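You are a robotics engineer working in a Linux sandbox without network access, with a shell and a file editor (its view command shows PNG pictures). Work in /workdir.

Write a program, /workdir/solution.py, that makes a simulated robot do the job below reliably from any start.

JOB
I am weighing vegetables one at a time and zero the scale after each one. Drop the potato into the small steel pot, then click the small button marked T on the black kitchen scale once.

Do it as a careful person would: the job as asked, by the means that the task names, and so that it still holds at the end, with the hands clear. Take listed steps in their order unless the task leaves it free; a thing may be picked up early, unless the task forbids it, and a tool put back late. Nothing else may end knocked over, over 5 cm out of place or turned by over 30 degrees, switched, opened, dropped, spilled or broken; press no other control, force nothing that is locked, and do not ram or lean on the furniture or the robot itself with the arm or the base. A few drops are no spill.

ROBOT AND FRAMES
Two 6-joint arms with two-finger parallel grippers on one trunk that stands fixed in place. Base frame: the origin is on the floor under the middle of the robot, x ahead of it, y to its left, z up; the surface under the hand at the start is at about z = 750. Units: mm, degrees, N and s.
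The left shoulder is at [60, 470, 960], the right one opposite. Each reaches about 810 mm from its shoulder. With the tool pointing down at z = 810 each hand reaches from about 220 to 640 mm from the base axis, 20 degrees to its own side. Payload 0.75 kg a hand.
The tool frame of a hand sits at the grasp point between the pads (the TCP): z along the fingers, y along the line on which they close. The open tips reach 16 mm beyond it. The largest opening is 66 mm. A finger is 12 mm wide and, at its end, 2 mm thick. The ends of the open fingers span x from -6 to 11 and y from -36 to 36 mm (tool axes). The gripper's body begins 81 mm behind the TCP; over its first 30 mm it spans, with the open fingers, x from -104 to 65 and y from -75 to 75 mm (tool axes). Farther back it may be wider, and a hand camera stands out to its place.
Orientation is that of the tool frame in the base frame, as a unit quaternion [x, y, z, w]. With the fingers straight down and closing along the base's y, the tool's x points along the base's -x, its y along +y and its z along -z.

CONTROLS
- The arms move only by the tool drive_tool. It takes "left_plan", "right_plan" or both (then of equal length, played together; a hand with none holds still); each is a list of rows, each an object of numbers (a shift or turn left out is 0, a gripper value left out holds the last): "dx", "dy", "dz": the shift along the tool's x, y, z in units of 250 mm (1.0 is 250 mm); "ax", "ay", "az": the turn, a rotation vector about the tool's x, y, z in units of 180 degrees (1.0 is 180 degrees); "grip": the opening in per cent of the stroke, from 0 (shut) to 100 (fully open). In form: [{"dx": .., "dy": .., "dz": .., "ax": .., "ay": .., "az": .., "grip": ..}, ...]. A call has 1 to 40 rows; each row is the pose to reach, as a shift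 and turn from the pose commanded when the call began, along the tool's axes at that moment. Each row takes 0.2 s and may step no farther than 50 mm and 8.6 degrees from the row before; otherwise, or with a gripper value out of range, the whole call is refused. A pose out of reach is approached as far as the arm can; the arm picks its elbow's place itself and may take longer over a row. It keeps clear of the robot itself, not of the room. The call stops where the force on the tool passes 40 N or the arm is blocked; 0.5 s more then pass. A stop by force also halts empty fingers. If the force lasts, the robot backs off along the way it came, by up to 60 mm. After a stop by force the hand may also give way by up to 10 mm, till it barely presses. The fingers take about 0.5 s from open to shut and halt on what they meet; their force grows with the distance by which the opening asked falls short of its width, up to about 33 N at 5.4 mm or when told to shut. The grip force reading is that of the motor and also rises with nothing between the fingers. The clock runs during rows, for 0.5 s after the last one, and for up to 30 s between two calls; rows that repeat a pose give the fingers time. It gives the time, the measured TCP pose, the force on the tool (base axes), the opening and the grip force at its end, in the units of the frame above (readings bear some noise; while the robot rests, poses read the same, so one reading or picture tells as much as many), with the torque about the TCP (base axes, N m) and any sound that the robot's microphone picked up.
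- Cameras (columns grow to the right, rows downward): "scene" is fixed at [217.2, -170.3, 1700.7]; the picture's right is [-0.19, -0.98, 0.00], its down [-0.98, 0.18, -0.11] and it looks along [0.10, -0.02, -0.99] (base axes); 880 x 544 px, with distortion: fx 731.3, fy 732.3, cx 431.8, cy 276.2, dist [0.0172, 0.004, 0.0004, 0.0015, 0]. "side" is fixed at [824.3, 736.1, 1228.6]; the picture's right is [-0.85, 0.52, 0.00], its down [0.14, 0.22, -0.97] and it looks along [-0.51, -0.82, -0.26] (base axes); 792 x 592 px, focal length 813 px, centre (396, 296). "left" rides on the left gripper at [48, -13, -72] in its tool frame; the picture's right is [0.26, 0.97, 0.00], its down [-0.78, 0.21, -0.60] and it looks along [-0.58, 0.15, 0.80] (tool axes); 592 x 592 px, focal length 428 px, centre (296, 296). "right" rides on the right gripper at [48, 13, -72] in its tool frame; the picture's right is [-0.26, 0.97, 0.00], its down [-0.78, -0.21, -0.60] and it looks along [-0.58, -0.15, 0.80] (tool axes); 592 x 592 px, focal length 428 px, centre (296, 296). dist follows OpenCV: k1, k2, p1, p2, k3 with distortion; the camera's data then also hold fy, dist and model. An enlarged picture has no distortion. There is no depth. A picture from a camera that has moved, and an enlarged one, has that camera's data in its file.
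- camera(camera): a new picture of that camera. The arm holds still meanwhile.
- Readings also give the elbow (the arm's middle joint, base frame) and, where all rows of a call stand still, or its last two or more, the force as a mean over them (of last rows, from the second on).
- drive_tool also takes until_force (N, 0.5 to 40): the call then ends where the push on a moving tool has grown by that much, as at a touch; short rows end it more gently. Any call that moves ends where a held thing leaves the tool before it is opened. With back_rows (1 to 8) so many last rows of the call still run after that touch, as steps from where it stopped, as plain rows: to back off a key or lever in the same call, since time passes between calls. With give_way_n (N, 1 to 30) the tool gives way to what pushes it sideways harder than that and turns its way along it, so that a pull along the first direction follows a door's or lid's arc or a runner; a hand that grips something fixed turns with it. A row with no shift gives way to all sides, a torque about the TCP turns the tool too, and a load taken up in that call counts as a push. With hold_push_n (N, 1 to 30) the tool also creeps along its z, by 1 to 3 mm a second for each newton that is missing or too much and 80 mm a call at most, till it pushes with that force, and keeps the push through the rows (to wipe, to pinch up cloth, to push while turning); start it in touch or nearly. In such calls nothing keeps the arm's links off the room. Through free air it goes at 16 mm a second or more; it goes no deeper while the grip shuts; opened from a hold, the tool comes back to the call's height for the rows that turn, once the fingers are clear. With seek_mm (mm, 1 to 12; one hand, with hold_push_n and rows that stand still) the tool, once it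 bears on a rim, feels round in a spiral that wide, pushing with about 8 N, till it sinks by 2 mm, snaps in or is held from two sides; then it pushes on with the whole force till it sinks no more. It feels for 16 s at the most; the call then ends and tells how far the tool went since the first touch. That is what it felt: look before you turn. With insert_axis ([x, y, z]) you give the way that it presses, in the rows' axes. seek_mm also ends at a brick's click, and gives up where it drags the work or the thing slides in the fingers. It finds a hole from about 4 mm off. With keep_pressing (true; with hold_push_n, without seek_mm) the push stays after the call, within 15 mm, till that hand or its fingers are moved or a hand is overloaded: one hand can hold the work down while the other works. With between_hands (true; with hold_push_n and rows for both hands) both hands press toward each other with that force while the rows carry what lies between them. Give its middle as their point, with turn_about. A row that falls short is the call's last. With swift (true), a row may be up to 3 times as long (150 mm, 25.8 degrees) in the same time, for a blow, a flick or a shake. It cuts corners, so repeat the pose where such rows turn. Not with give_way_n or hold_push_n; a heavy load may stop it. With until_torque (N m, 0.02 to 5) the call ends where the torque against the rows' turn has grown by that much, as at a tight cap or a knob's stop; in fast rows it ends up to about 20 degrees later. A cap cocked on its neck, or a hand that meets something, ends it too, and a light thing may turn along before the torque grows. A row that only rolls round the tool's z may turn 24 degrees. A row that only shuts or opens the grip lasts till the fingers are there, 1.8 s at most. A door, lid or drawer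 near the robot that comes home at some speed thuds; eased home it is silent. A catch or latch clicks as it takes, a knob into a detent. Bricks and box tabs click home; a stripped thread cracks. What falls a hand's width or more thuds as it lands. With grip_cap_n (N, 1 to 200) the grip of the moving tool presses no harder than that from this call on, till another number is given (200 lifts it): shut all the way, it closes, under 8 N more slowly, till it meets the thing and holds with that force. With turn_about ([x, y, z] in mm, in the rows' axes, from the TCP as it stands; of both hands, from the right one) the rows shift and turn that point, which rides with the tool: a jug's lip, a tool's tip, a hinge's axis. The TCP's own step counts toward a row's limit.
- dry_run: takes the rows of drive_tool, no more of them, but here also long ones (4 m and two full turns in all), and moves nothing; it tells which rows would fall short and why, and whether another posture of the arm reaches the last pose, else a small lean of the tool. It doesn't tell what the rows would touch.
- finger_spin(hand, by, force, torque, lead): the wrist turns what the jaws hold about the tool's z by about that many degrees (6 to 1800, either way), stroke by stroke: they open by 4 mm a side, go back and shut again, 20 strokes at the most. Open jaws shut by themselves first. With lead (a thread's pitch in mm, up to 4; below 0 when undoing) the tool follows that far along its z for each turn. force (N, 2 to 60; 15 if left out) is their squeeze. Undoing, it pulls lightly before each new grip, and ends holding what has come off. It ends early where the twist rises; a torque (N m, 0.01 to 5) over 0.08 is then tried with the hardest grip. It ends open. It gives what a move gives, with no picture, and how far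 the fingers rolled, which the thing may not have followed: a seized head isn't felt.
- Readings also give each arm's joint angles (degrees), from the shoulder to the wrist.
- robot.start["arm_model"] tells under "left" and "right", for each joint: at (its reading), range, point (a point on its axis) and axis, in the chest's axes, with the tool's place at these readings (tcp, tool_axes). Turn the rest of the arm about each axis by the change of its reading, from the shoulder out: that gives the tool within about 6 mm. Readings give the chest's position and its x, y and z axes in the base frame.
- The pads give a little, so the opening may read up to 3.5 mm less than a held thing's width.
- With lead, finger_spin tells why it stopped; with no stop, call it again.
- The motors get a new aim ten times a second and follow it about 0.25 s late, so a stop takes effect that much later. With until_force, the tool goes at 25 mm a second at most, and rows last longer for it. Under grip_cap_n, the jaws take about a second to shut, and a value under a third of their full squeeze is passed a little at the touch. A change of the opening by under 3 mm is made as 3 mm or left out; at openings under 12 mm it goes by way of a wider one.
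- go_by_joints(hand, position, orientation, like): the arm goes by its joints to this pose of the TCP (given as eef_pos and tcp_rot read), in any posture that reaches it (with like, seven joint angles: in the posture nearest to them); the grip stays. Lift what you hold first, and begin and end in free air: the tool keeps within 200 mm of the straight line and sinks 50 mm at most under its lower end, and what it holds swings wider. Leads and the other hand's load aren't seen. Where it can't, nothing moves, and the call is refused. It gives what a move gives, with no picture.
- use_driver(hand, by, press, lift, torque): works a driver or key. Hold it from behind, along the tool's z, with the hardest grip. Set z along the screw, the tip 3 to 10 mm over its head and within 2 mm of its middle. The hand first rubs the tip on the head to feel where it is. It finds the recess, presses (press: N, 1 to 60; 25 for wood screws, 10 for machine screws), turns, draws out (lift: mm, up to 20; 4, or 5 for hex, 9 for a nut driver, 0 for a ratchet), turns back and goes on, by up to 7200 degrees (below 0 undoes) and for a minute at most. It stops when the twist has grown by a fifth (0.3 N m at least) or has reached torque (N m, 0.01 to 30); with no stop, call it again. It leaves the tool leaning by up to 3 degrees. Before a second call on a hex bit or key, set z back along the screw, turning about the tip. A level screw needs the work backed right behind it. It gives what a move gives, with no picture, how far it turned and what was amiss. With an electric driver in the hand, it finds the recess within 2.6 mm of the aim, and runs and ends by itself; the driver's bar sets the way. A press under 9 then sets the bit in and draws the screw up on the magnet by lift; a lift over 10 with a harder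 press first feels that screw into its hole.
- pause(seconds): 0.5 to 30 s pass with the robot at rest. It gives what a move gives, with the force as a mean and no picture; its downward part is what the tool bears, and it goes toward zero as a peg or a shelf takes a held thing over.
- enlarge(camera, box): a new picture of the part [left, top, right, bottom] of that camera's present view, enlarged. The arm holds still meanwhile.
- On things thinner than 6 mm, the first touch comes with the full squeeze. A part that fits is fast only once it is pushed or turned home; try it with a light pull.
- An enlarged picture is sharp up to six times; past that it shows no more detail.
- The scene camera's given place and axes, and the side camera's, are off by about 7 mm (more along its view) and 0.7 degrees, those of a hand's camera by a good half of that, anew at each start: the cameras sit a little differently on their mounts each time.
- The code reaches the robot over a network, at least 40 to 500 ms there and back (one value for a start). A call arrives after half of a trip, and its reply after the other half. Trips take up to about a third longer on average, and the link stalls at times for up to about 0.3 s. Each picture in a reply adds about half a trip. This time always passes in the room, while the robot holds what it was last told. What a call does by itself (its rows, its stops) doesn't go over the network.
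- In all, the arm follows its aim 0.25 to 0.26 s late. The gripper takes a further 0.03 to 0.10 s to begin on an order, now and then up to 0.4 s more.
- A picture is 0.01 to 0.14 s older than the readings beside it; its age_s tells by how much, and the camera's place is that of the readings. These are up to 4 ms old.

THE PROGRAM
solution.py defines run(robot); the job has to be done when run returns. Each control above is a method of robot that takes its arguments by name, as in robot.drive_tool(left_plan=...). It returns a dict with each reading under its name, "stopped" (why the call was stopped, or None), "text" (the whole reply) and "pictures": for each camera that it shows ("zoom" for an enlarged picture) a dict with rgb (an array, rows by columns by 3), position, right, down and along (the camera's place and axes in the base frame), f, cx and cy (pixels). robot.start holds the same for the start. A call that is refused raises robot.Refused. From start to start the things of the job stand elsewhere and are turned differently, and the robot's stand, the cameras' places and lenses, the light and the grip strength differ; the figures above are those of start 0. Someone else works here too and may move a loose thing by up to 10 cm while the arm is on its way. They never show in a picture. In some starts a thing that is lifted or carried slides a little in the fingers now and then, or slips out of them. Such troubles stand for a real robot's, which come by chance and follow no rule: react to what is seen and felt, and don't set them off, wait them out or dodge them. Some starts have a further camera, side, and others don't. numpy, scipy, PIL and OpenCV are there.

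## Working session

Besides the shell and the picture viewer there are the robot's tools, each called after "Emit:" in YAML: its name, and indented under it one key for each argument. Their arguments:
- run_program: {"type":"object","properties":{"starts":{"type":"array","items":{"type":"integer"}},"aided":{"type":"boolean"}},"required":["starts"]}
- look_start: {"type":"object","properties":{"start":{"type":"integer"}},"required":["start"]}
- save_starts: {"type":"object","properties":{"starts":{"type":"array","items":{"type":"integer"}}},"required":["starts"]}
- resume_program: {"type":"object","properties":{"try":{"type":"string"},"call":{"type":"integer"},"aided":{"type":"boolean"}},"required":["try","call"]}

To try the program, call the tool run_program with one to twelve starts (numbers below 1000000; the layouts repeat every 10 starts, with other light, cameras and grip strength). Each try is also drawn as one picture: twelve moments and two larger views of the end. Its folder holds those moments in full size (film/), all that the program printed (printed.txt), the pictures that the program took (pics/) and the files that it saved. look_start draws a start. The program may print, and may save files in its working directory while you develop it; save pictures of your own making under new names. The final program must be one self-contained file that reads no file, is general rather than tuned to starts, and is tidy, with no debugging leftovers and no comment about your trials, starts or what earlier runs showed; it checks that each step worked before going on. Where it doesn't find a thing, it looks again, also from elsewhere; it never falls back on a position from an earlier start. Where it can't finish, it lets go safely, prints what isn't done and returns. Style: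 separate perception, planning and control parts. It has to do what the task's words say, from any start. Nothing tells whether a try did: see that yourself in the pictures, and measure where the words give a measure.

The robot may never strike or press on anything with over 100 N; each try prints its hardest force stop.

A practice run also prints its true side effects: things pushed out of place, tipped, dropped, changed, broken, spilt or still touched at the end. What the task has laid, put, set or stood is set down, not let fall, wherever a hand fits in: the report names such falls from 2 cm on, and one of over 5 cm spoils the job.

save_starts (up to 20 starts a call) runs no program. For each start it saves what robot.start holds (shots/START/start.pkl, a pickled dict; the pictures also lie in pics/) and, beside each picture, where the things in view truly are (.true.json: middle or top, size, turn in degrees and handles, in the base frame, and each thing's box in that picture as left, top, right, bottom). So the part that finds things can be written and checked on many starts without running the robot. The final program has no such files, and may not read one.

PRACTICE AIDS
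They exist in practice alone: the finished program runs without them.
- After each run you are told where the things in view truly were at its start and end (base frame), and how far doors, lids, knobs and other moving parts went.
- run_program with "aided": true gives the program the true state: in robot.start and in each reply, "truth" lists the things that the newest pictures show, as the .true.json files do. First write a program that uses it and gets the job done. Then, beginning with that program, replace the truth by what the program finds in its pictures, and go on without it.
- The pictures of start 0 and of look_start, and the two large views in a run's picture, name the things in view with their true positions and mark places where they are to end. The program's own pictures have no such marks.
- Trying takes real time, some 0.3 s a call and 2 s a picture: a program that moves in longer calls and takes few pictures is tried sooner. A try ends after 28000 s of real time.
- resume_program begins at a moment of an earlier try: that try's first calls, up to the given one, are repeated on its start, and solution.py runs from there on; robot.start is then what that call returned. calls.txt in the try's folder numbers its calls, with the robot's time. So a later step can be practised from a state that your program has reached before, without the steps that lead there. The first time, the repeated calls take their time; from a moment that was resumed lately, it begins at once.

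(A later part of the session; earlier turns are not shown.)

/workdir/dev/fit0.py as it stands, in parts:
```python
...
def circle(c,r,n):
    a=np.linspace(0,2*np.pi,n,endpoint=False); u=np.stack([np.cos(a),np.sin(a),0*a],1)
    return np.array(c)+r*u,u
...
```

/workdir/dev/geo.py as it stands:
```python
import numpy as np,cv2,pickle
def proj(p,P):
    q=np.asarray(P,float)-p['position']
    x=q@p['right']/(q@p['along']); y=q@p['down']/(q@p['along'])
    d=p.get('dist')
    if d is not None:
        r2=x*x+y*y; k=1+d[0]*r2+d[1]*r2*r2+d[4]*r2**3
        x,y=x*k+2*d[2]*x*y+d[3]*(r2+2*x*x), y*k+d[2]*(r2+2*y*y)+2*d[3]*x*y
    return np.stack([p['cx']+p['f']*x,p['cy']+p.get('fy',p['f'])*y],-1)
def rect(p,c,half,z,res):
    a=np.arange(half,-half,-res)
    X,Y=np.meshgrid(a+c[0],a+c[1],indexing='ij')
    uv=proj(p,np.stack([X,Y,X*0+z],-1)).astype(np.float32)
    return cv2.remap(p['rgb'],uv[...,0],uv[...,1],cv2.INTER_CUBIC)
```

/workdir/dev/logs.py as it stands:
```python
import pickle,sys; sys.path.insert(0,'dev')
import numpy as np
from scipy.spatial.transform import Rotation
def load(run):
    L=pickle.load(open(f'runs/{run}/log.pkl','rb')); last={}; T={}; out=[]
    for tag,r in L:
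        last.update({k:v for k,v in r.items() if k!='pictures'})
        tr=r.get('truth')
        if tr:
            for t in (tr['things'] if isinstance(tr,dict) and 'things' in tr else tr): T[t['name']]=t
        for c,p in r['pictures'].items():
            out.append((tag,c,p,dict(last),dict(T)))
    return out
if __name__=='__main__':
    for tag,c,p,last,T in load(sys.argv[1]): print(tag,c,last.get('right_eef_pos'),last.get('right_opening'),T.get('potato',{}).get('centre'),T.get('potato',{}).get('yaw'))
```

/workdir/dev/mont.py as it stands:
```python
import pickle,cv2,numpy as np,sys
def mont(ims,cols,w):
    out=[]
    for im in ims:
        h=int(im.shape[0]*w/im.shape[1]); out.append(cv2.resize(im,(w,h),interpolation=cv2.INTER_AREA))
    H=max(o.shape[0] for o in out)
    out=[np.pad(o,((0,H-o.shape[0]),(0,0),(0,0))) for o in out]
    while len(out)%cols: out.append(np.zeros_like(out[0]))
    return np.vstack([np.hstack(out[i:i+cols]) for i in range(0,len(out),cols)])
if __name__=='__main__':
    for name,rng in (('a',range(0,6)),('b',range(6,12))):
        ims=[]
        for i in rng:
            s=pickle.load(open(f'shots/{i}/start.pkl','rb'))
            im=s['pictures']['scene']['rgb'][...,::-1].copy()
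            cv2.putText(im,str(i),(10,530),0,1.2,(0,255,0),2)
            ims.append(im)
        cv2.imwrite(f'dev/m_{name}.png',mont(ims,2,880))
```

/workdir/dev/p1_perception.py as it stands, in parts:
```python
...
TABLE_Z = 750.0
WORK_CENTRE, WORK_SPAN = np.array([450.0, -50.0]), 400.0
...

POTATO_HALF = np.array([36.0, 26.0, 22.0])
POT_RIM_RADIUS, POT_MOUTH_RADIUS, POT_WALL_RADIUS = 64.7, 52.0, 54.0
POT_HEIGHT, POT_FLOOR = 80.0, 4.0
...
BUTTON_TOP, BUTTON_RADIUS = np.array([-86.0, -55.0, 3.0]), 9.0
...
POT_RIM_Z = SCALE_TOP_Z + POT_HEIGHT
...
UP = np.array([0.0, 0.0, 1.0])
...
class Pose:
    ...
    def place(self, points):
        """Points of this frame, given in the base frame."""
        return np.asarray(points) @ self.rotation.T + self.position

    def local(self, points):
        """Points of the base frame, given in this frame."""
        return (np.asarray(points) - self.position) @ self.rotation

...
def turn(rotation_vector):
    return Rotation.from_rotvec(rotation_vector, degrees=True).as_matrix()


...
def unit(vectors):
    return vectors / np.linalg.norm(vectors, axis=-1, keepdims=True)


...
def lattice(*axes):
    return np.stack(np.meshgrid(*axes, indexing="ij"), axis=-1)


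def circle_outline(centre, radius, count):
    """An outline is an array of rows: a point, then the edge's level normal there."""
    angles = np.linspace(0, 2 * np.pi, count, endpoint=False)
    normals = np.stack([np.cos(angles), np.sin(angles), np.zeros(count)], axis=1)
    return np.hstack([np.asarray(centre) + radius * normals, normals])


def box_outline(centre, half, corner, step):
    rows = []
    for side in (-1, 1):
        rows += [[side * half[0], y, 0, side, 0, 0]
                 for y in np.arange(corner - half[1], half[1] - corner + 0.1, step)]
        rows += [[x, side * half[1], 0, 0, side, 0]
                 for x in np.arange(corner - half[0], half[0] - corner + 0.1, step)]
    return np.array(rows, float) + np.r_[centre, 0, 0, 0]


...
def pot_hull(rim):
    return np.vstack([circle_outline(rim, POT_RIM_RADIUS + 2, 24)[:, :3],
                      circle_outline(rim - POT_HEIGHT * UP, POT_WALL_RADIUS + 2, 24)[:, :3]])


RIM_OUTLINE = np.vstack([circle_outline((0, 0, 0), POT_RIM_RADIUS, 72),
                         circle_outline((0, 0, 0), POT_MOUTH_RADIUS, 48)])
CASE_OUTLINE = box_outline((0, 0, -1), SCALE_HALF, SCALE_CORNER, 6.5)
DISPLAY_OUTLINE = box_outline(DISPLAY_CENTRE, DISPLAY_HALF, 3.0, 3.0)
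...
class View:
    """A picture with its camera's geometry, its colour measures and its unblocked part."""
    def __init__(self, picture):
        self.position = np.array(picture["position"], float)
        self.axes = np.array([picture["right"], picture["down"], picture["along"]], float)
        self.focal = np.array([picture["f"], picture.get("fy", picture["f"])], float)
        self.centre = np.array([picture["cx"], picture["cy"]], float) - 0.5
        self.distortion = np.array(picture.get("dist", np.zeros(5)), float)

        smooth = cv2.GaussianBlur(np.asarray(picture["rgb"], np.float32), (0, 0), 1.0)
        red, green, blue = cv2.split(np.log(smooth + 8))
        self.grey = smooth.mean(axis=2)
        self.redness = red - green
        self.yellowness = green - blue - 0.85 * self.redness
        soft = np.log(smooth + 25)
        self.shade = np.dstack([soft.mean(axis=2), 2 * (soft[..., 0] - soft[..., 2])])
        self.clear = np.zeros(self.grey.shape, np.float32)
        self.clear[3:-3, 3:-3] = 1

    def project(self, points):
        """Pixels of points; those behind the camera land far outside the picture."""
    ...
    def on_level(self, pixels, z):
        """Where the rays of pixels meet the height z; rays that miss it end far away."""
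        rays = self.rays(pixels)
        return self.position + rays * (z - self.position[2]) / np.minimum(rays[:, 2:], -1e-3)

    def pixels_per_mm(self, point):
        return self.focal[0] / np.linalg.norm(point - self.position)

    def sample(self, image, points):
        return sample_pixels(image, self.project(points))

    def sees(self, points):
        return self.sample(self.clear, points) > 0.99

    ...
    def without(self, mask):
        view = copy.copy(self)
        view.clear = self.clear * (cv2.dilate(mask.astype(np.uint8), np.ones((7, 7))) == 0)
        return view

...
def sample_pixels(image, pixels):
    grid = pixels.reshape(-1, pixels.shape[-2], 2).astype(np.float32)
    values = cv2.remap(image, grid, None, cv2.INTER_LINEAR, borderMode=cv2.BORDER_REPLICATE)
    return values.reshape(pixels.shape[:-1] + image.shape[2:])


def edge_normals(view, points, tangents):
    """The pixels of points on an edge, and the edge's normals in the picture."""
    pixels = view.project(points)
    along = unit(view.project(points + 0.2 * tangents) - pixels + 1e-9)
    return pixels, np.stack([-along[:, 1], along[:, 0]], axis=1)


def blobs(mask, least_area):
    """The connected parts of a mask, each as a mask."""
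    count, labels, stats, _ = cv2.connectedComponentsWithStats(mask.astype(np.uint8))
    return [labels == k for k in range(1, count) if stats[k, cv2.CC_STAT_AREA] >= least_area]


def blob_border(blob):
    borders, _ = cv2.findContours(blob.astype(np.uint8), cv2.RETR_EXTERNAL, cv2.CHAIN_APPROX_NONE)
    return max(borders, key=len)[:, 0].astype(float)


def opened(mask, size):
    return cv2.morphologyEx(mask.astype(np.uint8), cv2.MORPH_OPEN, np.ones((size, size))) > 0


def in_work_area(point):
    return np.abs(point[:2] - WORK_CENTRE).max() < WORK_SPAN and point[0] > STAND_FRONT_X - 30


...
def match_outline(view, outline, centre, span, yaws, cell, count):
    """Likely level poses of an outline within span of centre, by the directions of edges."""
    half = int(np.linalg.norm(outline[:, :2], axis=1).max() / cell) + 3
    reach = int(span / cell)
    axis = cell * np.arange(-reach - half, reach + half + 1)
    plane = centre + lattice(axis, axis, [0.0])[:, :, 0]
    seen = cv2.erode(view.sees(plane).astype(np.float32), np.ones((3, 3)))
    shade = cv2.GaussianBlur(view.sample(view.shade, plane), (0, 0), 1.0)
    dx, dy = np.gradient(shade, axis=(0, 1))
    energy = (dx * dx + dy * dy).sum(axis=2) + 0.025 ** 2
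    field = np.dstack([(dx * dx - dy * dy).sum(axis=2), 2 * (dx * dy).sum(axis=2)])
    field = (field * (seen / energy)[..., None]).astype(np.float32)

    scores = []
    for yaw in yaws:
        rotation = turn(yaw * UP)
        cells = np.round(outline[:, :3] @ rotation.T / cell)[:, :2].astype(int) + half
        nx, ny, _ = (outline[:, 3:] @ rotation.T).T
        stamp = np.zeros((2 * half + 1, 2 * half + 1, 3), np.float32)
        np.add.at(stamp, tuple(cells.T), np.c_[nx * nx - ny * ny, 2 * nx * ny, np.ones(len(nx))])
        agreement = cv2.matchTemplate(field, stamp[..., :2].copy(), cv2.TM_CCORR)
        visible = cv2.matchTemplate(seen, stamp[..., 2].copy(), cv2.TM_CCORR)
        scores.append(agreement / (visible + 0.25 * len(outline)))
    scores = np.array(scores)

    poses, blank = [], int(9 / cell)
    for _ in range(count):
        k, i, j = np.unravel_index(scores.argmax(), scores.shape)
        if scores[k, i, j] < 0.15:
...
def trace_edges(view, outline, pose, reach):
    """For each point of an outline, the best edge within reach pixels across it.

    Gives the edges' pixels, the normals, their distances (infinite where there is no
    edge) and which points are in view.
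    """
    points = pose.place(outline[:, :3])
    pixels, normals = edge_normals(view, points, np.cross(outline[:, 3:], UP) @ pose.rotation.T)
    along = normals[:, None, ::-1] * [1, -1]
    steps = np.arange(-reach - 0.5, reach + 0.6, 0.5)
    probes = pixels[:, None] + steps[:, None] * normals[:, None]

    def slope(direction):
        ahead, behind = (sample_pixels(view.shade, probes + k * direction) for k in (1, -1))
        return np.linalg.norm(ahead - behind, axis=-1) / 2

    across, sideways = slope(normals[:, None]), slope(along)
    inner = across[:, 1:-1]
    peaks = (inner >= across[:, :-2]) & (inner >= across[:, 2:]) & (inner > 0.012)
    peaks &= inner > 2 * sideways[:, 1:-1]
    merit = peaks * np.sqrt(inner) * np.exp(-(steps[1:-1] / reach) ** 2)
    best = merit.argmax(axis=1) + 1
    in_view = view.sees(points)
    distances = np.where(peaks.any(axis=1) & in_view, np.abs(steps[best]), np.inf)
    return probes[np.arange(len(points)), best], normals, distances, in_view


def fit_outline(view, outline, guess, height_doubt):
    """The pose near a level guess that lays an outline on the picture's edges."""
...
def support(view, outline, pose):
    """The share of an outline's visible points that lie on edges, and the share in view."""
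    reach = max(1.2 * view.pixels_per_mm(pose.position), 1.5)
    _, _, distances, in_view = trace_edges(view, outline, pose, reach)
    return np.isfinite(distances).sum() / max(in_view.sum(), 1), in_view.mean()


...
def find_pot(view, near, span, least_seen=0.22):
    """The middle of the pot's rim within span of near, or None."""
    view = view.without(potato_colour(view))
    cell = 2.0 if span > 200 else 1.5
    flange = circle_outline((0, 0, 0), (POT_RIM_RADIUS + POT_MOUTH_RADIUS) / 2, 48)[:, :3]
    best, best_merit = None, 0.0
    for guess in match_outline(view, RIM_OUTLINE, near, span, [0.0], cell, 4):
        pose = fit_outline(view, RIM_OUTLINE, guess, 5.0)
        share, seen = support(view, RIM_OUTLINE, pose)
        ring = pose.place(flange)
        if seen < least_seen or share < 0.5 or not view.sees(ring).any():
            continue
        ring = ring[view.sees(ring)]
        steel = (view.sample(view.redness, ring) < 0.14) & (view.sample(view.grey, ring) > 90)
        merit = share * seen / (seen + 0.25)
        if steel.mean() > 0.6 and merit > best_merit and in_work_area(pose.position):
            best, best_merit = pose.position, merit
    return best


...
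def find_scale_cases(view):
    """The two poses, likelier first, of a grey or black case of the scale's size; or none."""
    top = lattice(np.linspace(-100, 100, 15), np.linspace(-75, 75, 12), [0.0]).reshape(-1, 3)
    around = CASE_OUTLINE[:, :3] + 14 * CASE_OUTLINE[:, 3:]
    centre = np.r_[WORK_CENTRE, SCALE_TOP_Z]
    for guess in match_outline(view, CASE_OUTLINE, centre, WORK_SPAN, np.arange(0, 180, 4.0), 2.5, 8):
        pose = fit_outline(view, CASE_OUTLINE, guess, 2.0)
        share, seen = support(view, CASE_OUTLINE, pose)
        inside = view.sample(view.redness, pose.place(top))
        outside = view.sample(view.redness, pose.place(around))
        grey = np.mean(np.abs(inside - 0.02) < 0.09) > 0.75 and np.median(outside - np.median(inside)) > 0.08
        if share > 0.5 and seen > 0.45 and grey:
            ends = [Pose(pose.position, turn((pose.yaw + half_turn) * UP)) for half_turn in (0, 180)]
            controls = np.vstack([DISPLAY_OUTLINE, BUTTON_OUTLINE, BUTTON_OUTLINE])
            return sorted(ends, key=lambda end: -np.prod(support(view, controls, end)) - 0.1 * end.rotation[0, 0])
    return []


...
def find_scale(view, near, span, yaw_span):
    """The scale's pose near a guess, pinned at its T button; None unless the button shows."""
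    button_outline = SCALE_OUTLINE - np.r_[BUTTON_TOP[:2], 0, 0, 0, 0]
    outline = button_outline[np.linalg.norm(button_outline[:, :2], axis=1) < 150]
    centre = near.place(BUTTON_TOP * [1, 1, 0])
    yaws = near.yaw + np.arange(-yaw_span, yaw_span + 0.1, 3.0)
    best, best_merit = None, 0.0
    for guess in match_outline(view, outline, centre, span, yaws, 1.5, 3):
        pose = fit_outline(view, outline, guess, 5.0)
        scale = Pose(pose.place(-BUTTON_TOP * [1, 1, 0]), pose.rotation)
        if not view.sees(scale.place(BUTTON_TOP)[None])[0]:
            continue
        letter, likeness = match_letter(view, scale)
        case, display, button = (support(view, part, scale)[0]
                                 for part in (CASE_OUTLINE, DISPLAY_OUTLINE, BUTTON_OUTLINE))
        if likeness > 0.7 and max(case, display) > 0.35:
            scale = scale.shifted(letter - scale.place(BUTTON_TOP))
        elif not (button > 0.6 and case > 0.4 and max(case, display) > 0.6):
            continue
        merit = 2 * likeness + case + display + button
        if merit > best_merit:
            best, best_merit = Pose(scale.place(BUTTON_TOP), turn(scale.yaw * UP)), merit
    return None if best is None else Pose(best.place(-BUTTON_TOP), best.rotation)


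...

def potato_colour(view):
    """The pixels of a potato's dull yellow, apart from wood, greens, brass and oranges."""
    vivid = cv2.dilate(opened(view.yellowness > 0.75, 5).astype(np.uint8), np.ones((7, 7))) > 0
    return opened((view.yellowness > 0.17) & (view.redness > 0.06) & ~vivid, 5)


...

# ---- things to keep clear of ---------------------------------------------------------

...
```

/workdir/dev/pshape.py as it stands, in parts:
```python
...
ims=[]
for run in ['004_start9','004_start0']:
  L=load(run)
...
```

```bash
cd /workdir && python - <<'E'
import re
s=open('dev/p1_perception.py').read()
def rep(a,b,n=1):
    global s
    assert s.count(a)>=1,a
    s=s.replace(a,b)
rep("POTATO_HALF = np.array([36.0, 26.0, 22.0])","POTATO_HALF = np.array([36.0, 23.0, 23.0])")
rep('''def circle_outline(centre, radius, count):
    """An outline is an array of rows: a point, then the edge's level normal there."""
    angles = np.linspace(0, 2 * np.pi, count, endpoint=False)
    normals = np.stack([np.cos(angles), np.sin(angles), np.zeros(count)], axis=1)
    return np.hstack([np.asarray(centre) + radius * normals, normals])


def box_outline(centre, half, corner, step):
    rows = []
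    for side in (-1, 1):
        rows += [[side * half[0], y, 0, side, 0, 0]
                 for y in np.arange(corner - half[1], half[1] - corner + 0.1, step)]
        rows += [[x, side * half[1], 0, 0, side, 0]
                 for x in np.arange(corner - half[0], half[0] - corner + 0.1, step)]
    return np.array(rows, float) + np.r_[centre, 0, 0, 0]
''','''def circle(centre, radius, count):
    angles = np.linspace(0, 2 * np.pi, count, endpoint=False)
    return centre + radius * np.stack([np.cos(angles), np.sin(angles), np.zeros(count)], axis=1)


def circle_outline(centre, radius, count, steel_side=0):
    """An outline is an array of rows: a point, the edge's level normal there, and the side
    on which bright steel lies (1 along the normal, -1 against it, 0 neither)."""
    return np.c_[circle(centre, radius, count), circle(0, 1, count), np.full(count, steel_side)]


def box_outline(centre, half, corner, step):
    rows = []
    for side in (-1, 1):
        rows += [[side * half[0], y, 0, side, 0, 0, 0]
                 for y in np.arange(corner - half[1], half[1] - corner + 0.1, step)]
        rows += [[x, side * half[1], 0, 0, side, 0, 0]
                 for x in np.arange(corner - half[0], half[0] - corner + 0.1, step)]
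    return np.array(rows, float) + np.r_[centre, np.zeros(4)]
''')
rep('''    return np.vstack([circle_outline(rim, POT_RIM_RADIUS + 2, 24)[:, :3],
                      circle_outline(rim - POT_HEIGHT * UP, POT_WALL_RADIUS + 2, 24)[:, :3]])


RIM_OUTLINE = np.vstack([circle_outline((0, 0, 0), POT_RIM_RADIUS, 72),
                         circle_outline((0, 0, 0), POT_MOUTH_RADIUS, 48)])
''','''    return np.vstack([circle(rim, POT_RIM_RADIUS + 2, 24), circle(rim - POT_HEIGHT * UP, POT_WALL_RADIUS + 2, 24)])


LIP_OUTLINE = circle_outline(0, POT_RIM_RADIUS, 96, steel_side=-1)
RIM_OUTLINE = np.vstack([LIP_OUTLINE, circle_outline(0, POT_MOUTH_RADIUS, 32, steel_side=1)])
''')
rep('''        self.yellowness = green - blue - 0.85 * self.redness
''','''        yellow = green - blue - 0.85 * self.redness
        wood = (self.redness > 0.1) & (self.grey > 60) & (np.abs(yellow) < 0.16)
        self.yellowness = yellow - (np.percentile(yellow[wood], 30) if wood.mean() > 0.03 else -0.03)
''')
rep('''        self.clear = np.zeros(self.grey.shape, np.float32)
''','''        self.steeliness = self.shade[..., 0] - 0.5 * self.shade[..., 1]
        self.clear = np.zeros(self.grey.shape, np.float32)
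''')
rep('''    shade = cv2.GaussianBlur(view.sample(view.shade, plane), (0, 0), 1.0)
    dx, dy = np.gradient(shade, axis=(0, 1))
    energy = (dx * dx + dy * dy).sum(axis=2) + 0.025 ** 2
    field = np.dstack([(dx * dx - dy * dy).sum(axis=2), 2 * (dx * dy).sum(axis=2)])
    field = (field * (seen / energy)[..., None]).astype(np.float32)
''','''    signed = outline[:, 6].any()
    image = view.sample(view.steeliness if signed else view.shade, plane)
    dx, dy = np.gradient(np.atleast_3d(cv2.GaussianBlur(image, (0, 0), 1.0)), axis=(0, 1))
    energy = (dx * dx + dy * dy).sum(axis=2, keepdims=True) + 0.025 ** 2
    if signed:
        field = np.dstack([dx, dy]) / np.sqrt(energy)
    else:
        field = np.dstack([(dx * dx - dy * dy).sum(axis=2), 2 * (dx * dy).sum(axis=2)]) / energy
    field = (field * seen[..., None]).astype(np.float32)
''')
rep('''        nx, ny, _ = (outline[:, 3:] @ rotation.T).T
        stamp = np.zeros((2 * half + 1, 2 * half + 1, 3), np.float32)
        np.add.at(stamp, tuple(cells.T), np.c_[nx * nx - ny * ny, 2 * nx * ny, np.ones(len(nx))])
''','''        nx, ny, _ = (outline[:, 3:6] @ rotation.T).T
        expected = np.c_[nx, ny] * outline[:, 6:] if signed else np.c_[nx * nx - ny * ny, 2 * nx * ny]
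        stamp = np.zeros((2 * half + 1, 2 * half + 1, 3), np.float32)
        np.add.at(stamp, tuple(cells.T), np.c_[expected, np.ones(len(nx))])
''')
rep('''    pixels, normals = edge_normals(view, points, np.cross(outline[:, 3:], UP) @ pose.rotation.T)
''','''    pixels, normals = edge_normals(view, points, np.cross(UP, outline[:, 3:6]) @ pose.rotation.T)
''')
rep('''    def slope(direction):
        ahead, behind = (sample_pixels(view.shade, probes + k * direction) for k in (1, -1))
        return np.linalg.norm(ahead - behind, axis=-1) / 2

    across, sideways = slope(normals[:, None]), slope(along)
''','''    def slope(direction):
        signed = outline[:, 6].any()
        image = view.steeliness if signed else view.shade
        rise = (sample_pixels(image, probes + direction) - sample_pixels(image, probes - direction)) / 2
        return rise * outline[:, 6:] if signed else np.linalg.norm(rise, axis=-1)

    across, sideways = np.maximum(slope(normals[:, None]), 0), np.abs(slope(along))
''')
rep('''    flange = circle_outline((0, 0, 0), (POT_RIM_RADIUS + POT_MOUTH_RADIUS) / 2, 48)[:, :3]
''','''    flange = circle(0, (POT_RIM_RADIUS + POT_MOUTH_RADIUS) / 2, 48)
''')
rep("share, seen = support(view, RIM_OUTLINE, pose)","share, seen = support(view, LIP_OUTLINE, pose)")
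rep("around = CASE_OUTLINE[:, :3] + 14 * CASE_OUTLINE[:, 3:]","around = CASE_OUTLINE[:, :3] + 14 * CASE_OUTLINE[:, 3:6]")
rep("np.r_[BUTTON_TOP[:2], 0, 0, 0, 0]","np.r_[BUTTON_TOP[:2], np.zeros(5)]")
a=s.index("def potato_colour"); b=s.index("# ---- things to keep clear of")
s=s[:a]+'''def potato_colour(view, level=0.13):
    """The pixels of a potato's dull yellow, apart from wood, greens, brass and oranges."""
    vivid = cv2.dilate(opened(view.yellowness > 0.6, 5).astype(np.uint8), np.ones((7, 7))) > 0
    return opened((view.yellowness > level) & (view.redness > -0.06) & (view.grey > 25) & ~vivid, 5)


def fit_potato(view, border, guess, height_doubt):
    """The level pose whose ellipsoid touches the rays of a border, and how far it misses."""
    rays = view.rays(border)

    def pose_for(values):
        return Pose(values[:3], turn(values[3] * UP))

    def misses(values):
        pose, half = pose_for(values), POTATO_HALF + values[[4, 5, 5]]
        eye, looks = pose.local(view.position) / half, unit(rays @ pose.rotation / half)
        off = (np.linalg.norm(np.cross(eye, looks), axis=1) - 1) * POTATO_HALF[1]
        doubts = [(values[2] - guess[2]) / height_doubt, values[4] / 1.2, values[5] / 3.0]
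        return np.r_[off * np.sqrt(30 / len(off)), doubts]

    limits = np.array([np.inf] * 4 + [8.0, 7.0])
    fits = [least_squares(misses, np.r_[guess, yaw, 0, 0], bounds=(-limits, limits), loss="soft_l1", max_nfev=20)
            for yaw in (0.0, 90.0)]
    fit = min(fits, key=lambda one: one.cost)
    miss = np.abs(fit.fun[:-3]).mean() * np.sqrt(len(rays) / 30)
    return pose_for(fit.x), miss + 0.4 * np.abs(fit.fun[-3:]).max()


def find_potato(view, rest_z, height_doubt=3.5, worst_miss=2.2):
    """The potato's pose (x along its length), or None. rest_z tells its height at a place."""
    best, best_miss = None, worst_miss
    unblocked = cv2.erode(view.clear, np.ones((5, 5)))
    for level in (0.13, 0.09, 0.19):
        for blob in blobs(potato_colour(view, level) & (view.clear > 0), 120):
            if not 0.16 < np.median(view.yellowness[blob]) < 0.42:
                continue
            border = blob_border(blob)
            middle = border.mean(axis=0)
            guess = view.on_level(middle, rest_z(view.on_level(middle, TABLE_Z + 40)[0]))[0]
            area = blob.sum() / view.pixels_per_mm(guess) ** 2 / (np.pi * POTATO_HALF[0] * POTATO_HALF[1])
            free = sample_pixels(unblocked, border) > 0.99
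            if not in_work_area(guess) or not 0.35 < area < 2.5 or free.mean() < 0.5:
                continue
            border = border[free]
            pose, miss = fit_potato(view, border[::len(border) // 80 + 1], guess, height_doubt)
            if miss < best_miss:
                best, best_miss = pose, miss
        if best_miss < 1.2:
            break
    return best


'''+s[b:]
open('dev/p1_perception.py','w').write(s)
E
python dev/ev_scene.py 0 1 2 3 4 5 6 7 8 9 10 11 12 13 14 15 16 17 18 19 | sed 's/array//g; s/np.float64//g'
```

```text
0 pot [ 18.9 503.    0. ] scale [(([ 15. , -10.6]), (0.1))] potato (([ 14.7, -10.1,  -0.1]), 15) mill None cam [-4.   0.8  0.4] 0.95 t 0.2 0.5
1 pot None scale [] potato (([-23.5,  21.7,  -0.1]), 18) mill [-30.4  23.6] cam [-3.4  0.5 -1.5] 0.73 t 0.2 0.7
2 pot None scale [(([-0.2,  0.2]), (1.1))] potato (([-4.8, -0.5, -0. ]), 18) mill [-1.3  2.6] cam [-4.6 -0.4  4.6] 0.77 t 0.3 0.6
3 pot None scale [(([ -1. , -11.5]), (-0.8))] potato (([ -3.8, -11.3,  -0.2]), 17) mill [ -1.3 -11.6] cam [0.6 1.3 1.4] 0.98 t 0.2 0.5
4 pot [353.7 301.4  -0.1] scale [(([14.4,  4.8]), (-0.1))] potato (([15.5,  6.4, -0.1]), 15) mill None cam [-0.4 -0.2  1.8] 0.98 t 0.2 0.6
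5 pot None scale [(([-7.7,  7.7]), (0.0))] potato (([-4.3,  8.1, -0.1]), 14) mill [-1.3  6.6] cam [-2.7 -1.2  6.1] 0.8 t 0.2 0.6
6 pot None scale [(([14.8,  7. ]), (0.2))] potato (([13.5,  7.7, -0. ]), 19) mill [14.5  7.2] cam [-0.3  1.8 -2.5] 0.97 t 0.2 0.5
7 pot [348.1 170.7   0.4] scale [(([18.5,  8.7]), (0.5))] potato (([17.5, 11.9,  0.2]), 22) mill [22.9  8.9] cam [ 3.3  3.4 -5.6] 0.92 t 0.2 0.6
8 pot None scale [(([-5.4, 18.8]), (1.2))] potato (([-10.6,  16.7,  -0.1]), 23) mill [-12.   19.3] cam [-2.5 -1.5 -2.2] 0.98 t 0.2 0.5
9 pot None scale [(([-17. ,   9.9]), (0.9))] potato (([-11.6,   9. ,  -0. ]), 19) mill [-12.3   9.7] cam [ 4.8  0.6 -5.3] 0.86 t 0.2 0.5
10 pot [308.2 138.4  -0.2] scale [(([-8.6, -1.2]), (-0.3))] potato (([-9.1, -1.7, -0.2]), 14) mill [-12.6  -1.5] cam [1.5 5.5 1.8] 0.92 t 0.2 0.6
11 pot None scale [] potato (([7.1, 8.3, 0.1]), 21) mill [13.9  3.7] cam [-4.5 -1.2  1.4] 0.95 t 0.2 0.7
12 pot None scale [(([-12.4,   8.2]), (-0.2))] potato (([-8.1,  7. ,  0. ]), 15) mill [-7.8  8.5] cam [-0.6 -0.6  0.7] 0.92 t 0.2 0.5
13 pot None scale [(([  1.6, -18.4]), (1.3))] potato (([ -3.4, -17.7,  -0.1]), 21) mill [  0.4 -13. ] cam [-0.4 -1.9  3.3] 0.98 t 0.2 0.7
14 pot None scale [(([  6.8, -10.9]), (-0.1))] potato (([ 6.3, -8.3,  0.1]), 22) mill [ 12.4 -11.3] cam [ 2.9  0.  -2.3] 0.66 t 0.2 0.6Traceback (most recent call last):
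  File "/workdir/dev/ev_scene.py", line 15, in <module>
    'potato',None if po is None else (po.position-T['potato']['centre'],round((po.yaw-T['potato']['yaw']+90)%180-90)),'mill',None if mill is None else mill-T['box spice mill']['centre'][:2],'cam',sh,round(q,2),'t %.1f %.1f'%(t1-t0,t2-t1))
                                                                                                                                                            ~^^^^^^^^^^^^^^^^^^
KeyError: 'box spice mill'
```

```bash
cd /workdir && sed -i "s/mill-T\['box spice mill'\]\['centre'\]\[:2\]/mill-np.array(T['kitchen scale']['centre'][:2])-[210,-40]/" dev/ev_scene.py && python - <<'E'
import sys,json,pickle; sys.path.insert(0,'dev')
from p1_perception import *
from mont import mont
np.set_printoptions(precision=2,suppress=True,linewidth=200)
ims=[]
for i in [0,2,4,5,6,7,8,9,11,14]:
    s=pickle.load(open(f'shots/{i}/start.pkl','rb')); T={t['name']:t for t in json.load(open(f'shots/{i}/pics/000_scene.true.json'))['things']}
    v=View(s['pictures']['scene']); v=v.without(potato_colour(v)); rim=np.array(T['small steel pot']['centre'])+[0,0,40]
    ax=np.arange(-100,100,.7); pl=rim+lattice(ax,ax,[0.])[:,:,0]
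    im=v.sample(s['pictures']['scene']['rgb'],pl)[...,::-1].copy(); st=v.sample(v.steeliness,pl)
    st=cv2.cvtColor(np.clip((st-4)*150,0,255).astype(np.uint8),cv2.COLOR_GRAY2BGR); st[~v.sees(pl)]=(255,0,0)
    for g in match_outline(v,RIM_OUTLINE,np.r_[WORK_CENTRE,POT_RIM_Z],WORK_SPAN,[0.],2.,2):
        p=fit_outline(v,RIM_OUTLINE,g,5.); print(i,g.position-rim,p.position-rim,np.array(support(v,LIP_OUTLINE,p)))
        c=(p.position-rim+100)/.7; cv2.circle(im,(int(c[1]),int(c[0])),int(64.7/.7),(0,255,0),1)
    ims.append(np.hstack([im,st]))
cv2.imwrite('dev/v.png',mont(ims,3,572))
E
```

```text
0 [202. -50.   0.] [205.73 -52.71   0.25] [0.38 0.47]
0 [-178. -256.    0.] [-179.37 -259.97    0.82] [0.3 1. ]
2 [180. -38.   0.] [179.38 -39.27  -0.1 ] [0.25 0.59]
2 [310. 252.   0.] [313.89 249.33  -0.2 ] [0.4 0.6]
4 [354. 300.   0.] [353.72 301.37  -0.06] [0.63 0.28]
4 [350. 290.   0.] [350.66 296.09  -0.05] [0.48 0.28]
5 [180. -32.   0.] [183.72 -33.24  -0.38] [0.28 0.68]
5 [-24.  10.   0.] [-21.83   6.99  -0.23] [0.43 1.  ]
6 [196. -30.   0.] [192.99 -28.09  -0.19] [0.18 0.58]
6 [28.  8.  0.] [25.46  6.93  1.21] [0.28 1.  ]
7 [344. 150.   0.] [348.74 152.66  -0.18] [0.47 0.49]
7 [204. -28.   0.] [206.07 -29.63  -0.07] [0.28 0.62]
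8 [148. 398.   0.] [147.36 399.71   0.16] [0.33 0.82]
8 [172. -20.   0.] [176.22 -17.36   0.55] [0.33 0.6 ]
9 [172. -32.   0.] [172.51 -32.91  -0.09] [0.41 0.66]
9 [ 98. 416.   0.] [ 99.28 420.05  -0.15] [0.38 0.6 ]
11 [194. -34.   0.] [192.53 -33.39  -0.08] [0.25 0.62]
11 [370. 144.   0.] [369.44 147.29   0.13] [0.45 0.58]
14 [192. -46.   0.] [195.68 -47.93   0.1 ] [0.39 0.64]
14 [322. 260.   0.] [324.21 257.74  -0.1 ] [0.32 0.69]
```

View /workdir/dev/v.png

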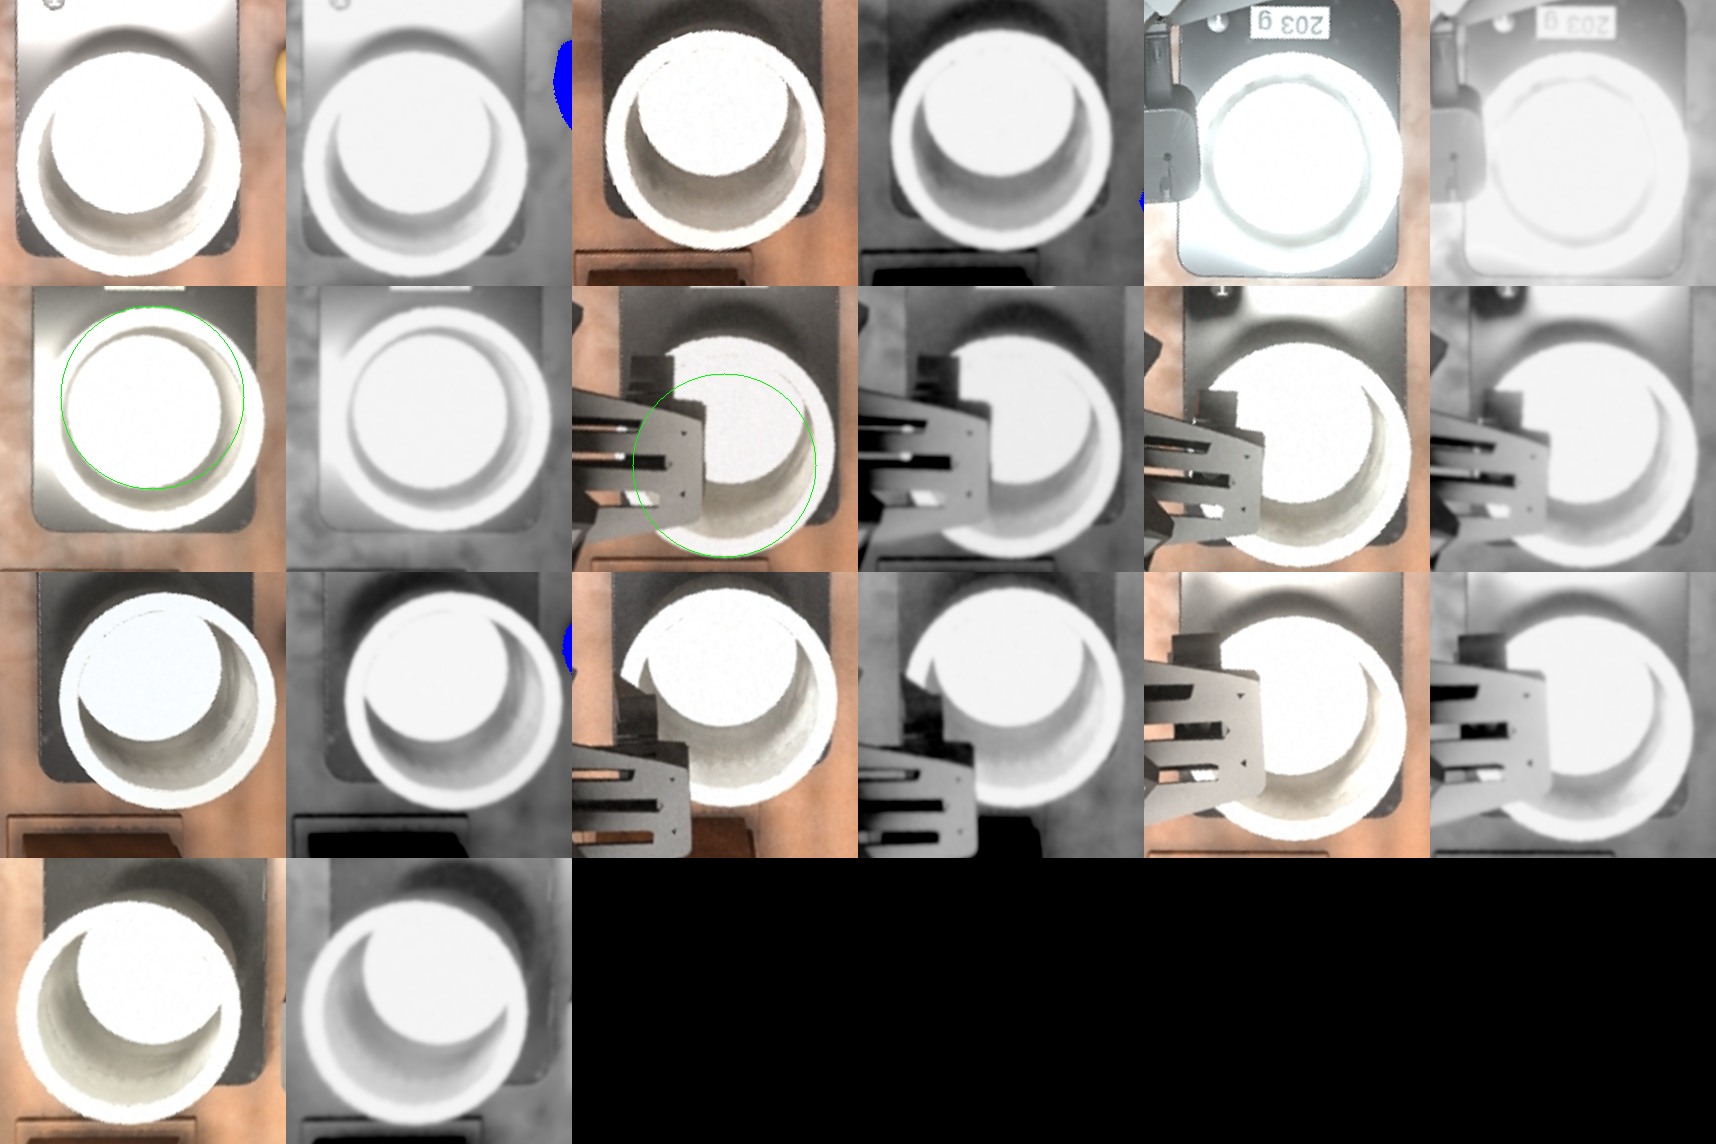

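```bash
cd /workdir && python - <<'E'
import sys,json,pickle; sys.path.insert(0,'dev')
from p1_perception import *
from logs import load
from mont import mont
np.set_printoptions(precision=2,suppress=True,linewidth=200)
ims=[]
def show(p,v,rim,name):
    im=p['rgb'][...,::-1].copy()
    for r,z,c in [(77.5,0,(0,255,0)),(64.7,0,(0,0,255)),(64,-76,(255,0,0))]:
        px=v.project(circle(rim+z*UP,r,90))
        for q in px: cv2.circle(im,tuple(np.round(q).astype(int)),1,c,-1)
    c=v.project(rim-30*UP); h=int(120*v.pixels_per_mm(rim)); h=min(h,290)
    im=cv2.resize(cv2.getRectSubPix(im,(2*h,2*h),tuple(map(float,c))),(460,460),interpolation=cv2.INTER_CUBIC)
    cv2.putText(im,name,(4,20),0,.7,(0,255,0),2); ims.append(im)
for i in [0,2,5,8]:
    s=pickle.load(open(f'shots/{i}/start.pkl','rb')); T={t['name']:t for t in json.load(open(f'shots/{i}/pics/000_scene.true.json'))['things']}
    rim=np.array(T['small steel pot']['centre'])+[0,0,40]
    for c in ('side','right'): show(s['pictures'][c],View(s['pictures'][c]),rim,f'{i} {c}')
for tag,c,p,last,T in load('004_start0'):
    if tag in('pot170','pot100','in','up') and c=='right': show(p,View(p),np.array(T['small steel pot']['centre'])+[0,0,40],tag)
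cv2.imwrite('dev/v.png',mont(ims,4,460))
E
cat dev/fit0.py | head -60
```

```text
import sys; sys.path.insert(0,'dev')
from geo import *
from mont import mont
from scipy.spatial.transform import Rotation as Rot
from scipy.optimize import least_squares
from scipy.ndimage import map_coordinates
def circle(c,r,n):
    a=np.linspace(0,2*np.pi,n,endpoint=False); u=np.stack([np.cos(a),np.sin(a),0*a],1)
    return np.array(c)+r*u,u
def rectangle(c,hx,hy,margin,step):
    P=[];N=[]
    for s in (-1,1):
        for t in np.arange(-hy+margin,hy-margin+.1,step): P.append([s*hx,t,0]);N.append([s,0,0])
        for t in np.arange(-hx+margin,hx-margin+.1,step): P.append([t,s*hy,0]);N.append([0,s,0])
    return np.array(P)+c,np.array(N,float)
def moved(p,x,tcp):
    R=Rot.from_rotvec(x[3:],degrees=True).as_matrix(); q=dict(p)
    q['position']=tcp+R@(p['position']-tcp)+x[:3]
    for k in ('right','down','along'): q[k]=R@p[k]
    return q
def feat(rgb):
    l=np.log(cv2.GaussianBlur(rgb.astype(np.float32),(0,0),1.0)+15)
    return np.stack([l.mean(2),2.5*(l[...,0]-l[...,2])],-1)
def fit(p,tcp,P,N,x0):
    F=feat(p['rgb']); x=np.array(x0,float)
    for k in (14,10,7,5,3,3):
        q=moved(p,x,tcp); uv=proj(q,P); T=np.cross(N,[0,0,1]); t=proj(q,P+T)-uv; t/=np.linalg.norm(t,axis=1)[:,None]; n=np.stack([t[:,1],-t[:,0]],1)
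        s=np.arange(-k,k+.1,.5); S=uv[:,None]+s[None,:,None]*n[:,None]
        prof=np.stack([map_coordinates(F[...,c],[S[...,1]-.5,S[...,0]-.5],order=1,mode='nearest') for c in range(2)],-1)
        g=np.linalg.norm(prof[:,2:]-prof[:,:-2],axis=-1); j=g.argmax(1); ok=(g.max(1)>.06)&(uv>5).all(1)&(uv<587).all(1)
        e=uv+s[1:-1][j][:,None]*n
        f=lambda x:np.r_[((proj(moved(p,x,tcp),P[ok])-e[ok])*n[ok]).sum(1),x[:3]/60,x[3:]/20]
        r=least_squares(f,x,loss='cauchy',f_scale=max(.7,k/6)); x=r.x
    return x,(np.abs(r.fun[:-6])<1).sum()
def model(T):
    c=np.array(T['kitchen scale']['centre']); c[2]=768; pc=np.array(T['small steel pot']['centre']); pc[2]=848
    parts=[rectangle(c-[0,0,1],110,85,22,6),rectangle(c+[-86,0,0],30*0+12,30,2,3),circle(c+[-86,-55,3],9,12),circle(pc,64.8,48),circle(pc,52,36)]
    return np.vstack([a for a,b in parts]),np.vstack([b for a,b in parts])
if __name__=='__main__':
  ims=[]
  for run in sys.argv[1:]:
    L=pickle.load(open(f'runs/{run}/log.pkl','rb')); last={}; T={}
    xprev=None
    for tag,r in L:
        last.update(r); T.update({t['name']:t for t in r['truth']})
        if 'right' in r['pictures'] and tag!='start' and tag not in('pot','b3'):
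            p=r['pictures']['right']; tcp=np.array(last['right_eef_pos']); P,N=model(T)
            best=max((fit(p,tcp,P,N,[0,0,0,a,b,0]) for a in (-4,0,4) for b in (-4,0,4)),key=lambda z:z[1])
            x=best[0]; R=Rot.from_quat(last['right_tcp_rot']).as_matrix()
            print(run,f'{tag:10s}','dpos',np.round(x[:3],1),'drot',np.round(x[3:],1),'in tool',np.round(R.T@x[3:],1),best[1],last['right_joint angles'])
            im=p['rgb'][...,::-1].copy()
            for u in proj(moved(p,x,tcp),P): cv2.circle(im,tuple(np.round(u-.5).astype(int)),1,(0,255,0),-1)
            for u in proj(p,P): cv2.circle(im,tuple(np.round(u-.5).astype(int)),1,(0,0,255),-1)
            ims.append(im)
  cv2.imwrite('dev/v.png',mont(ims[::3][:8],4,450))
```

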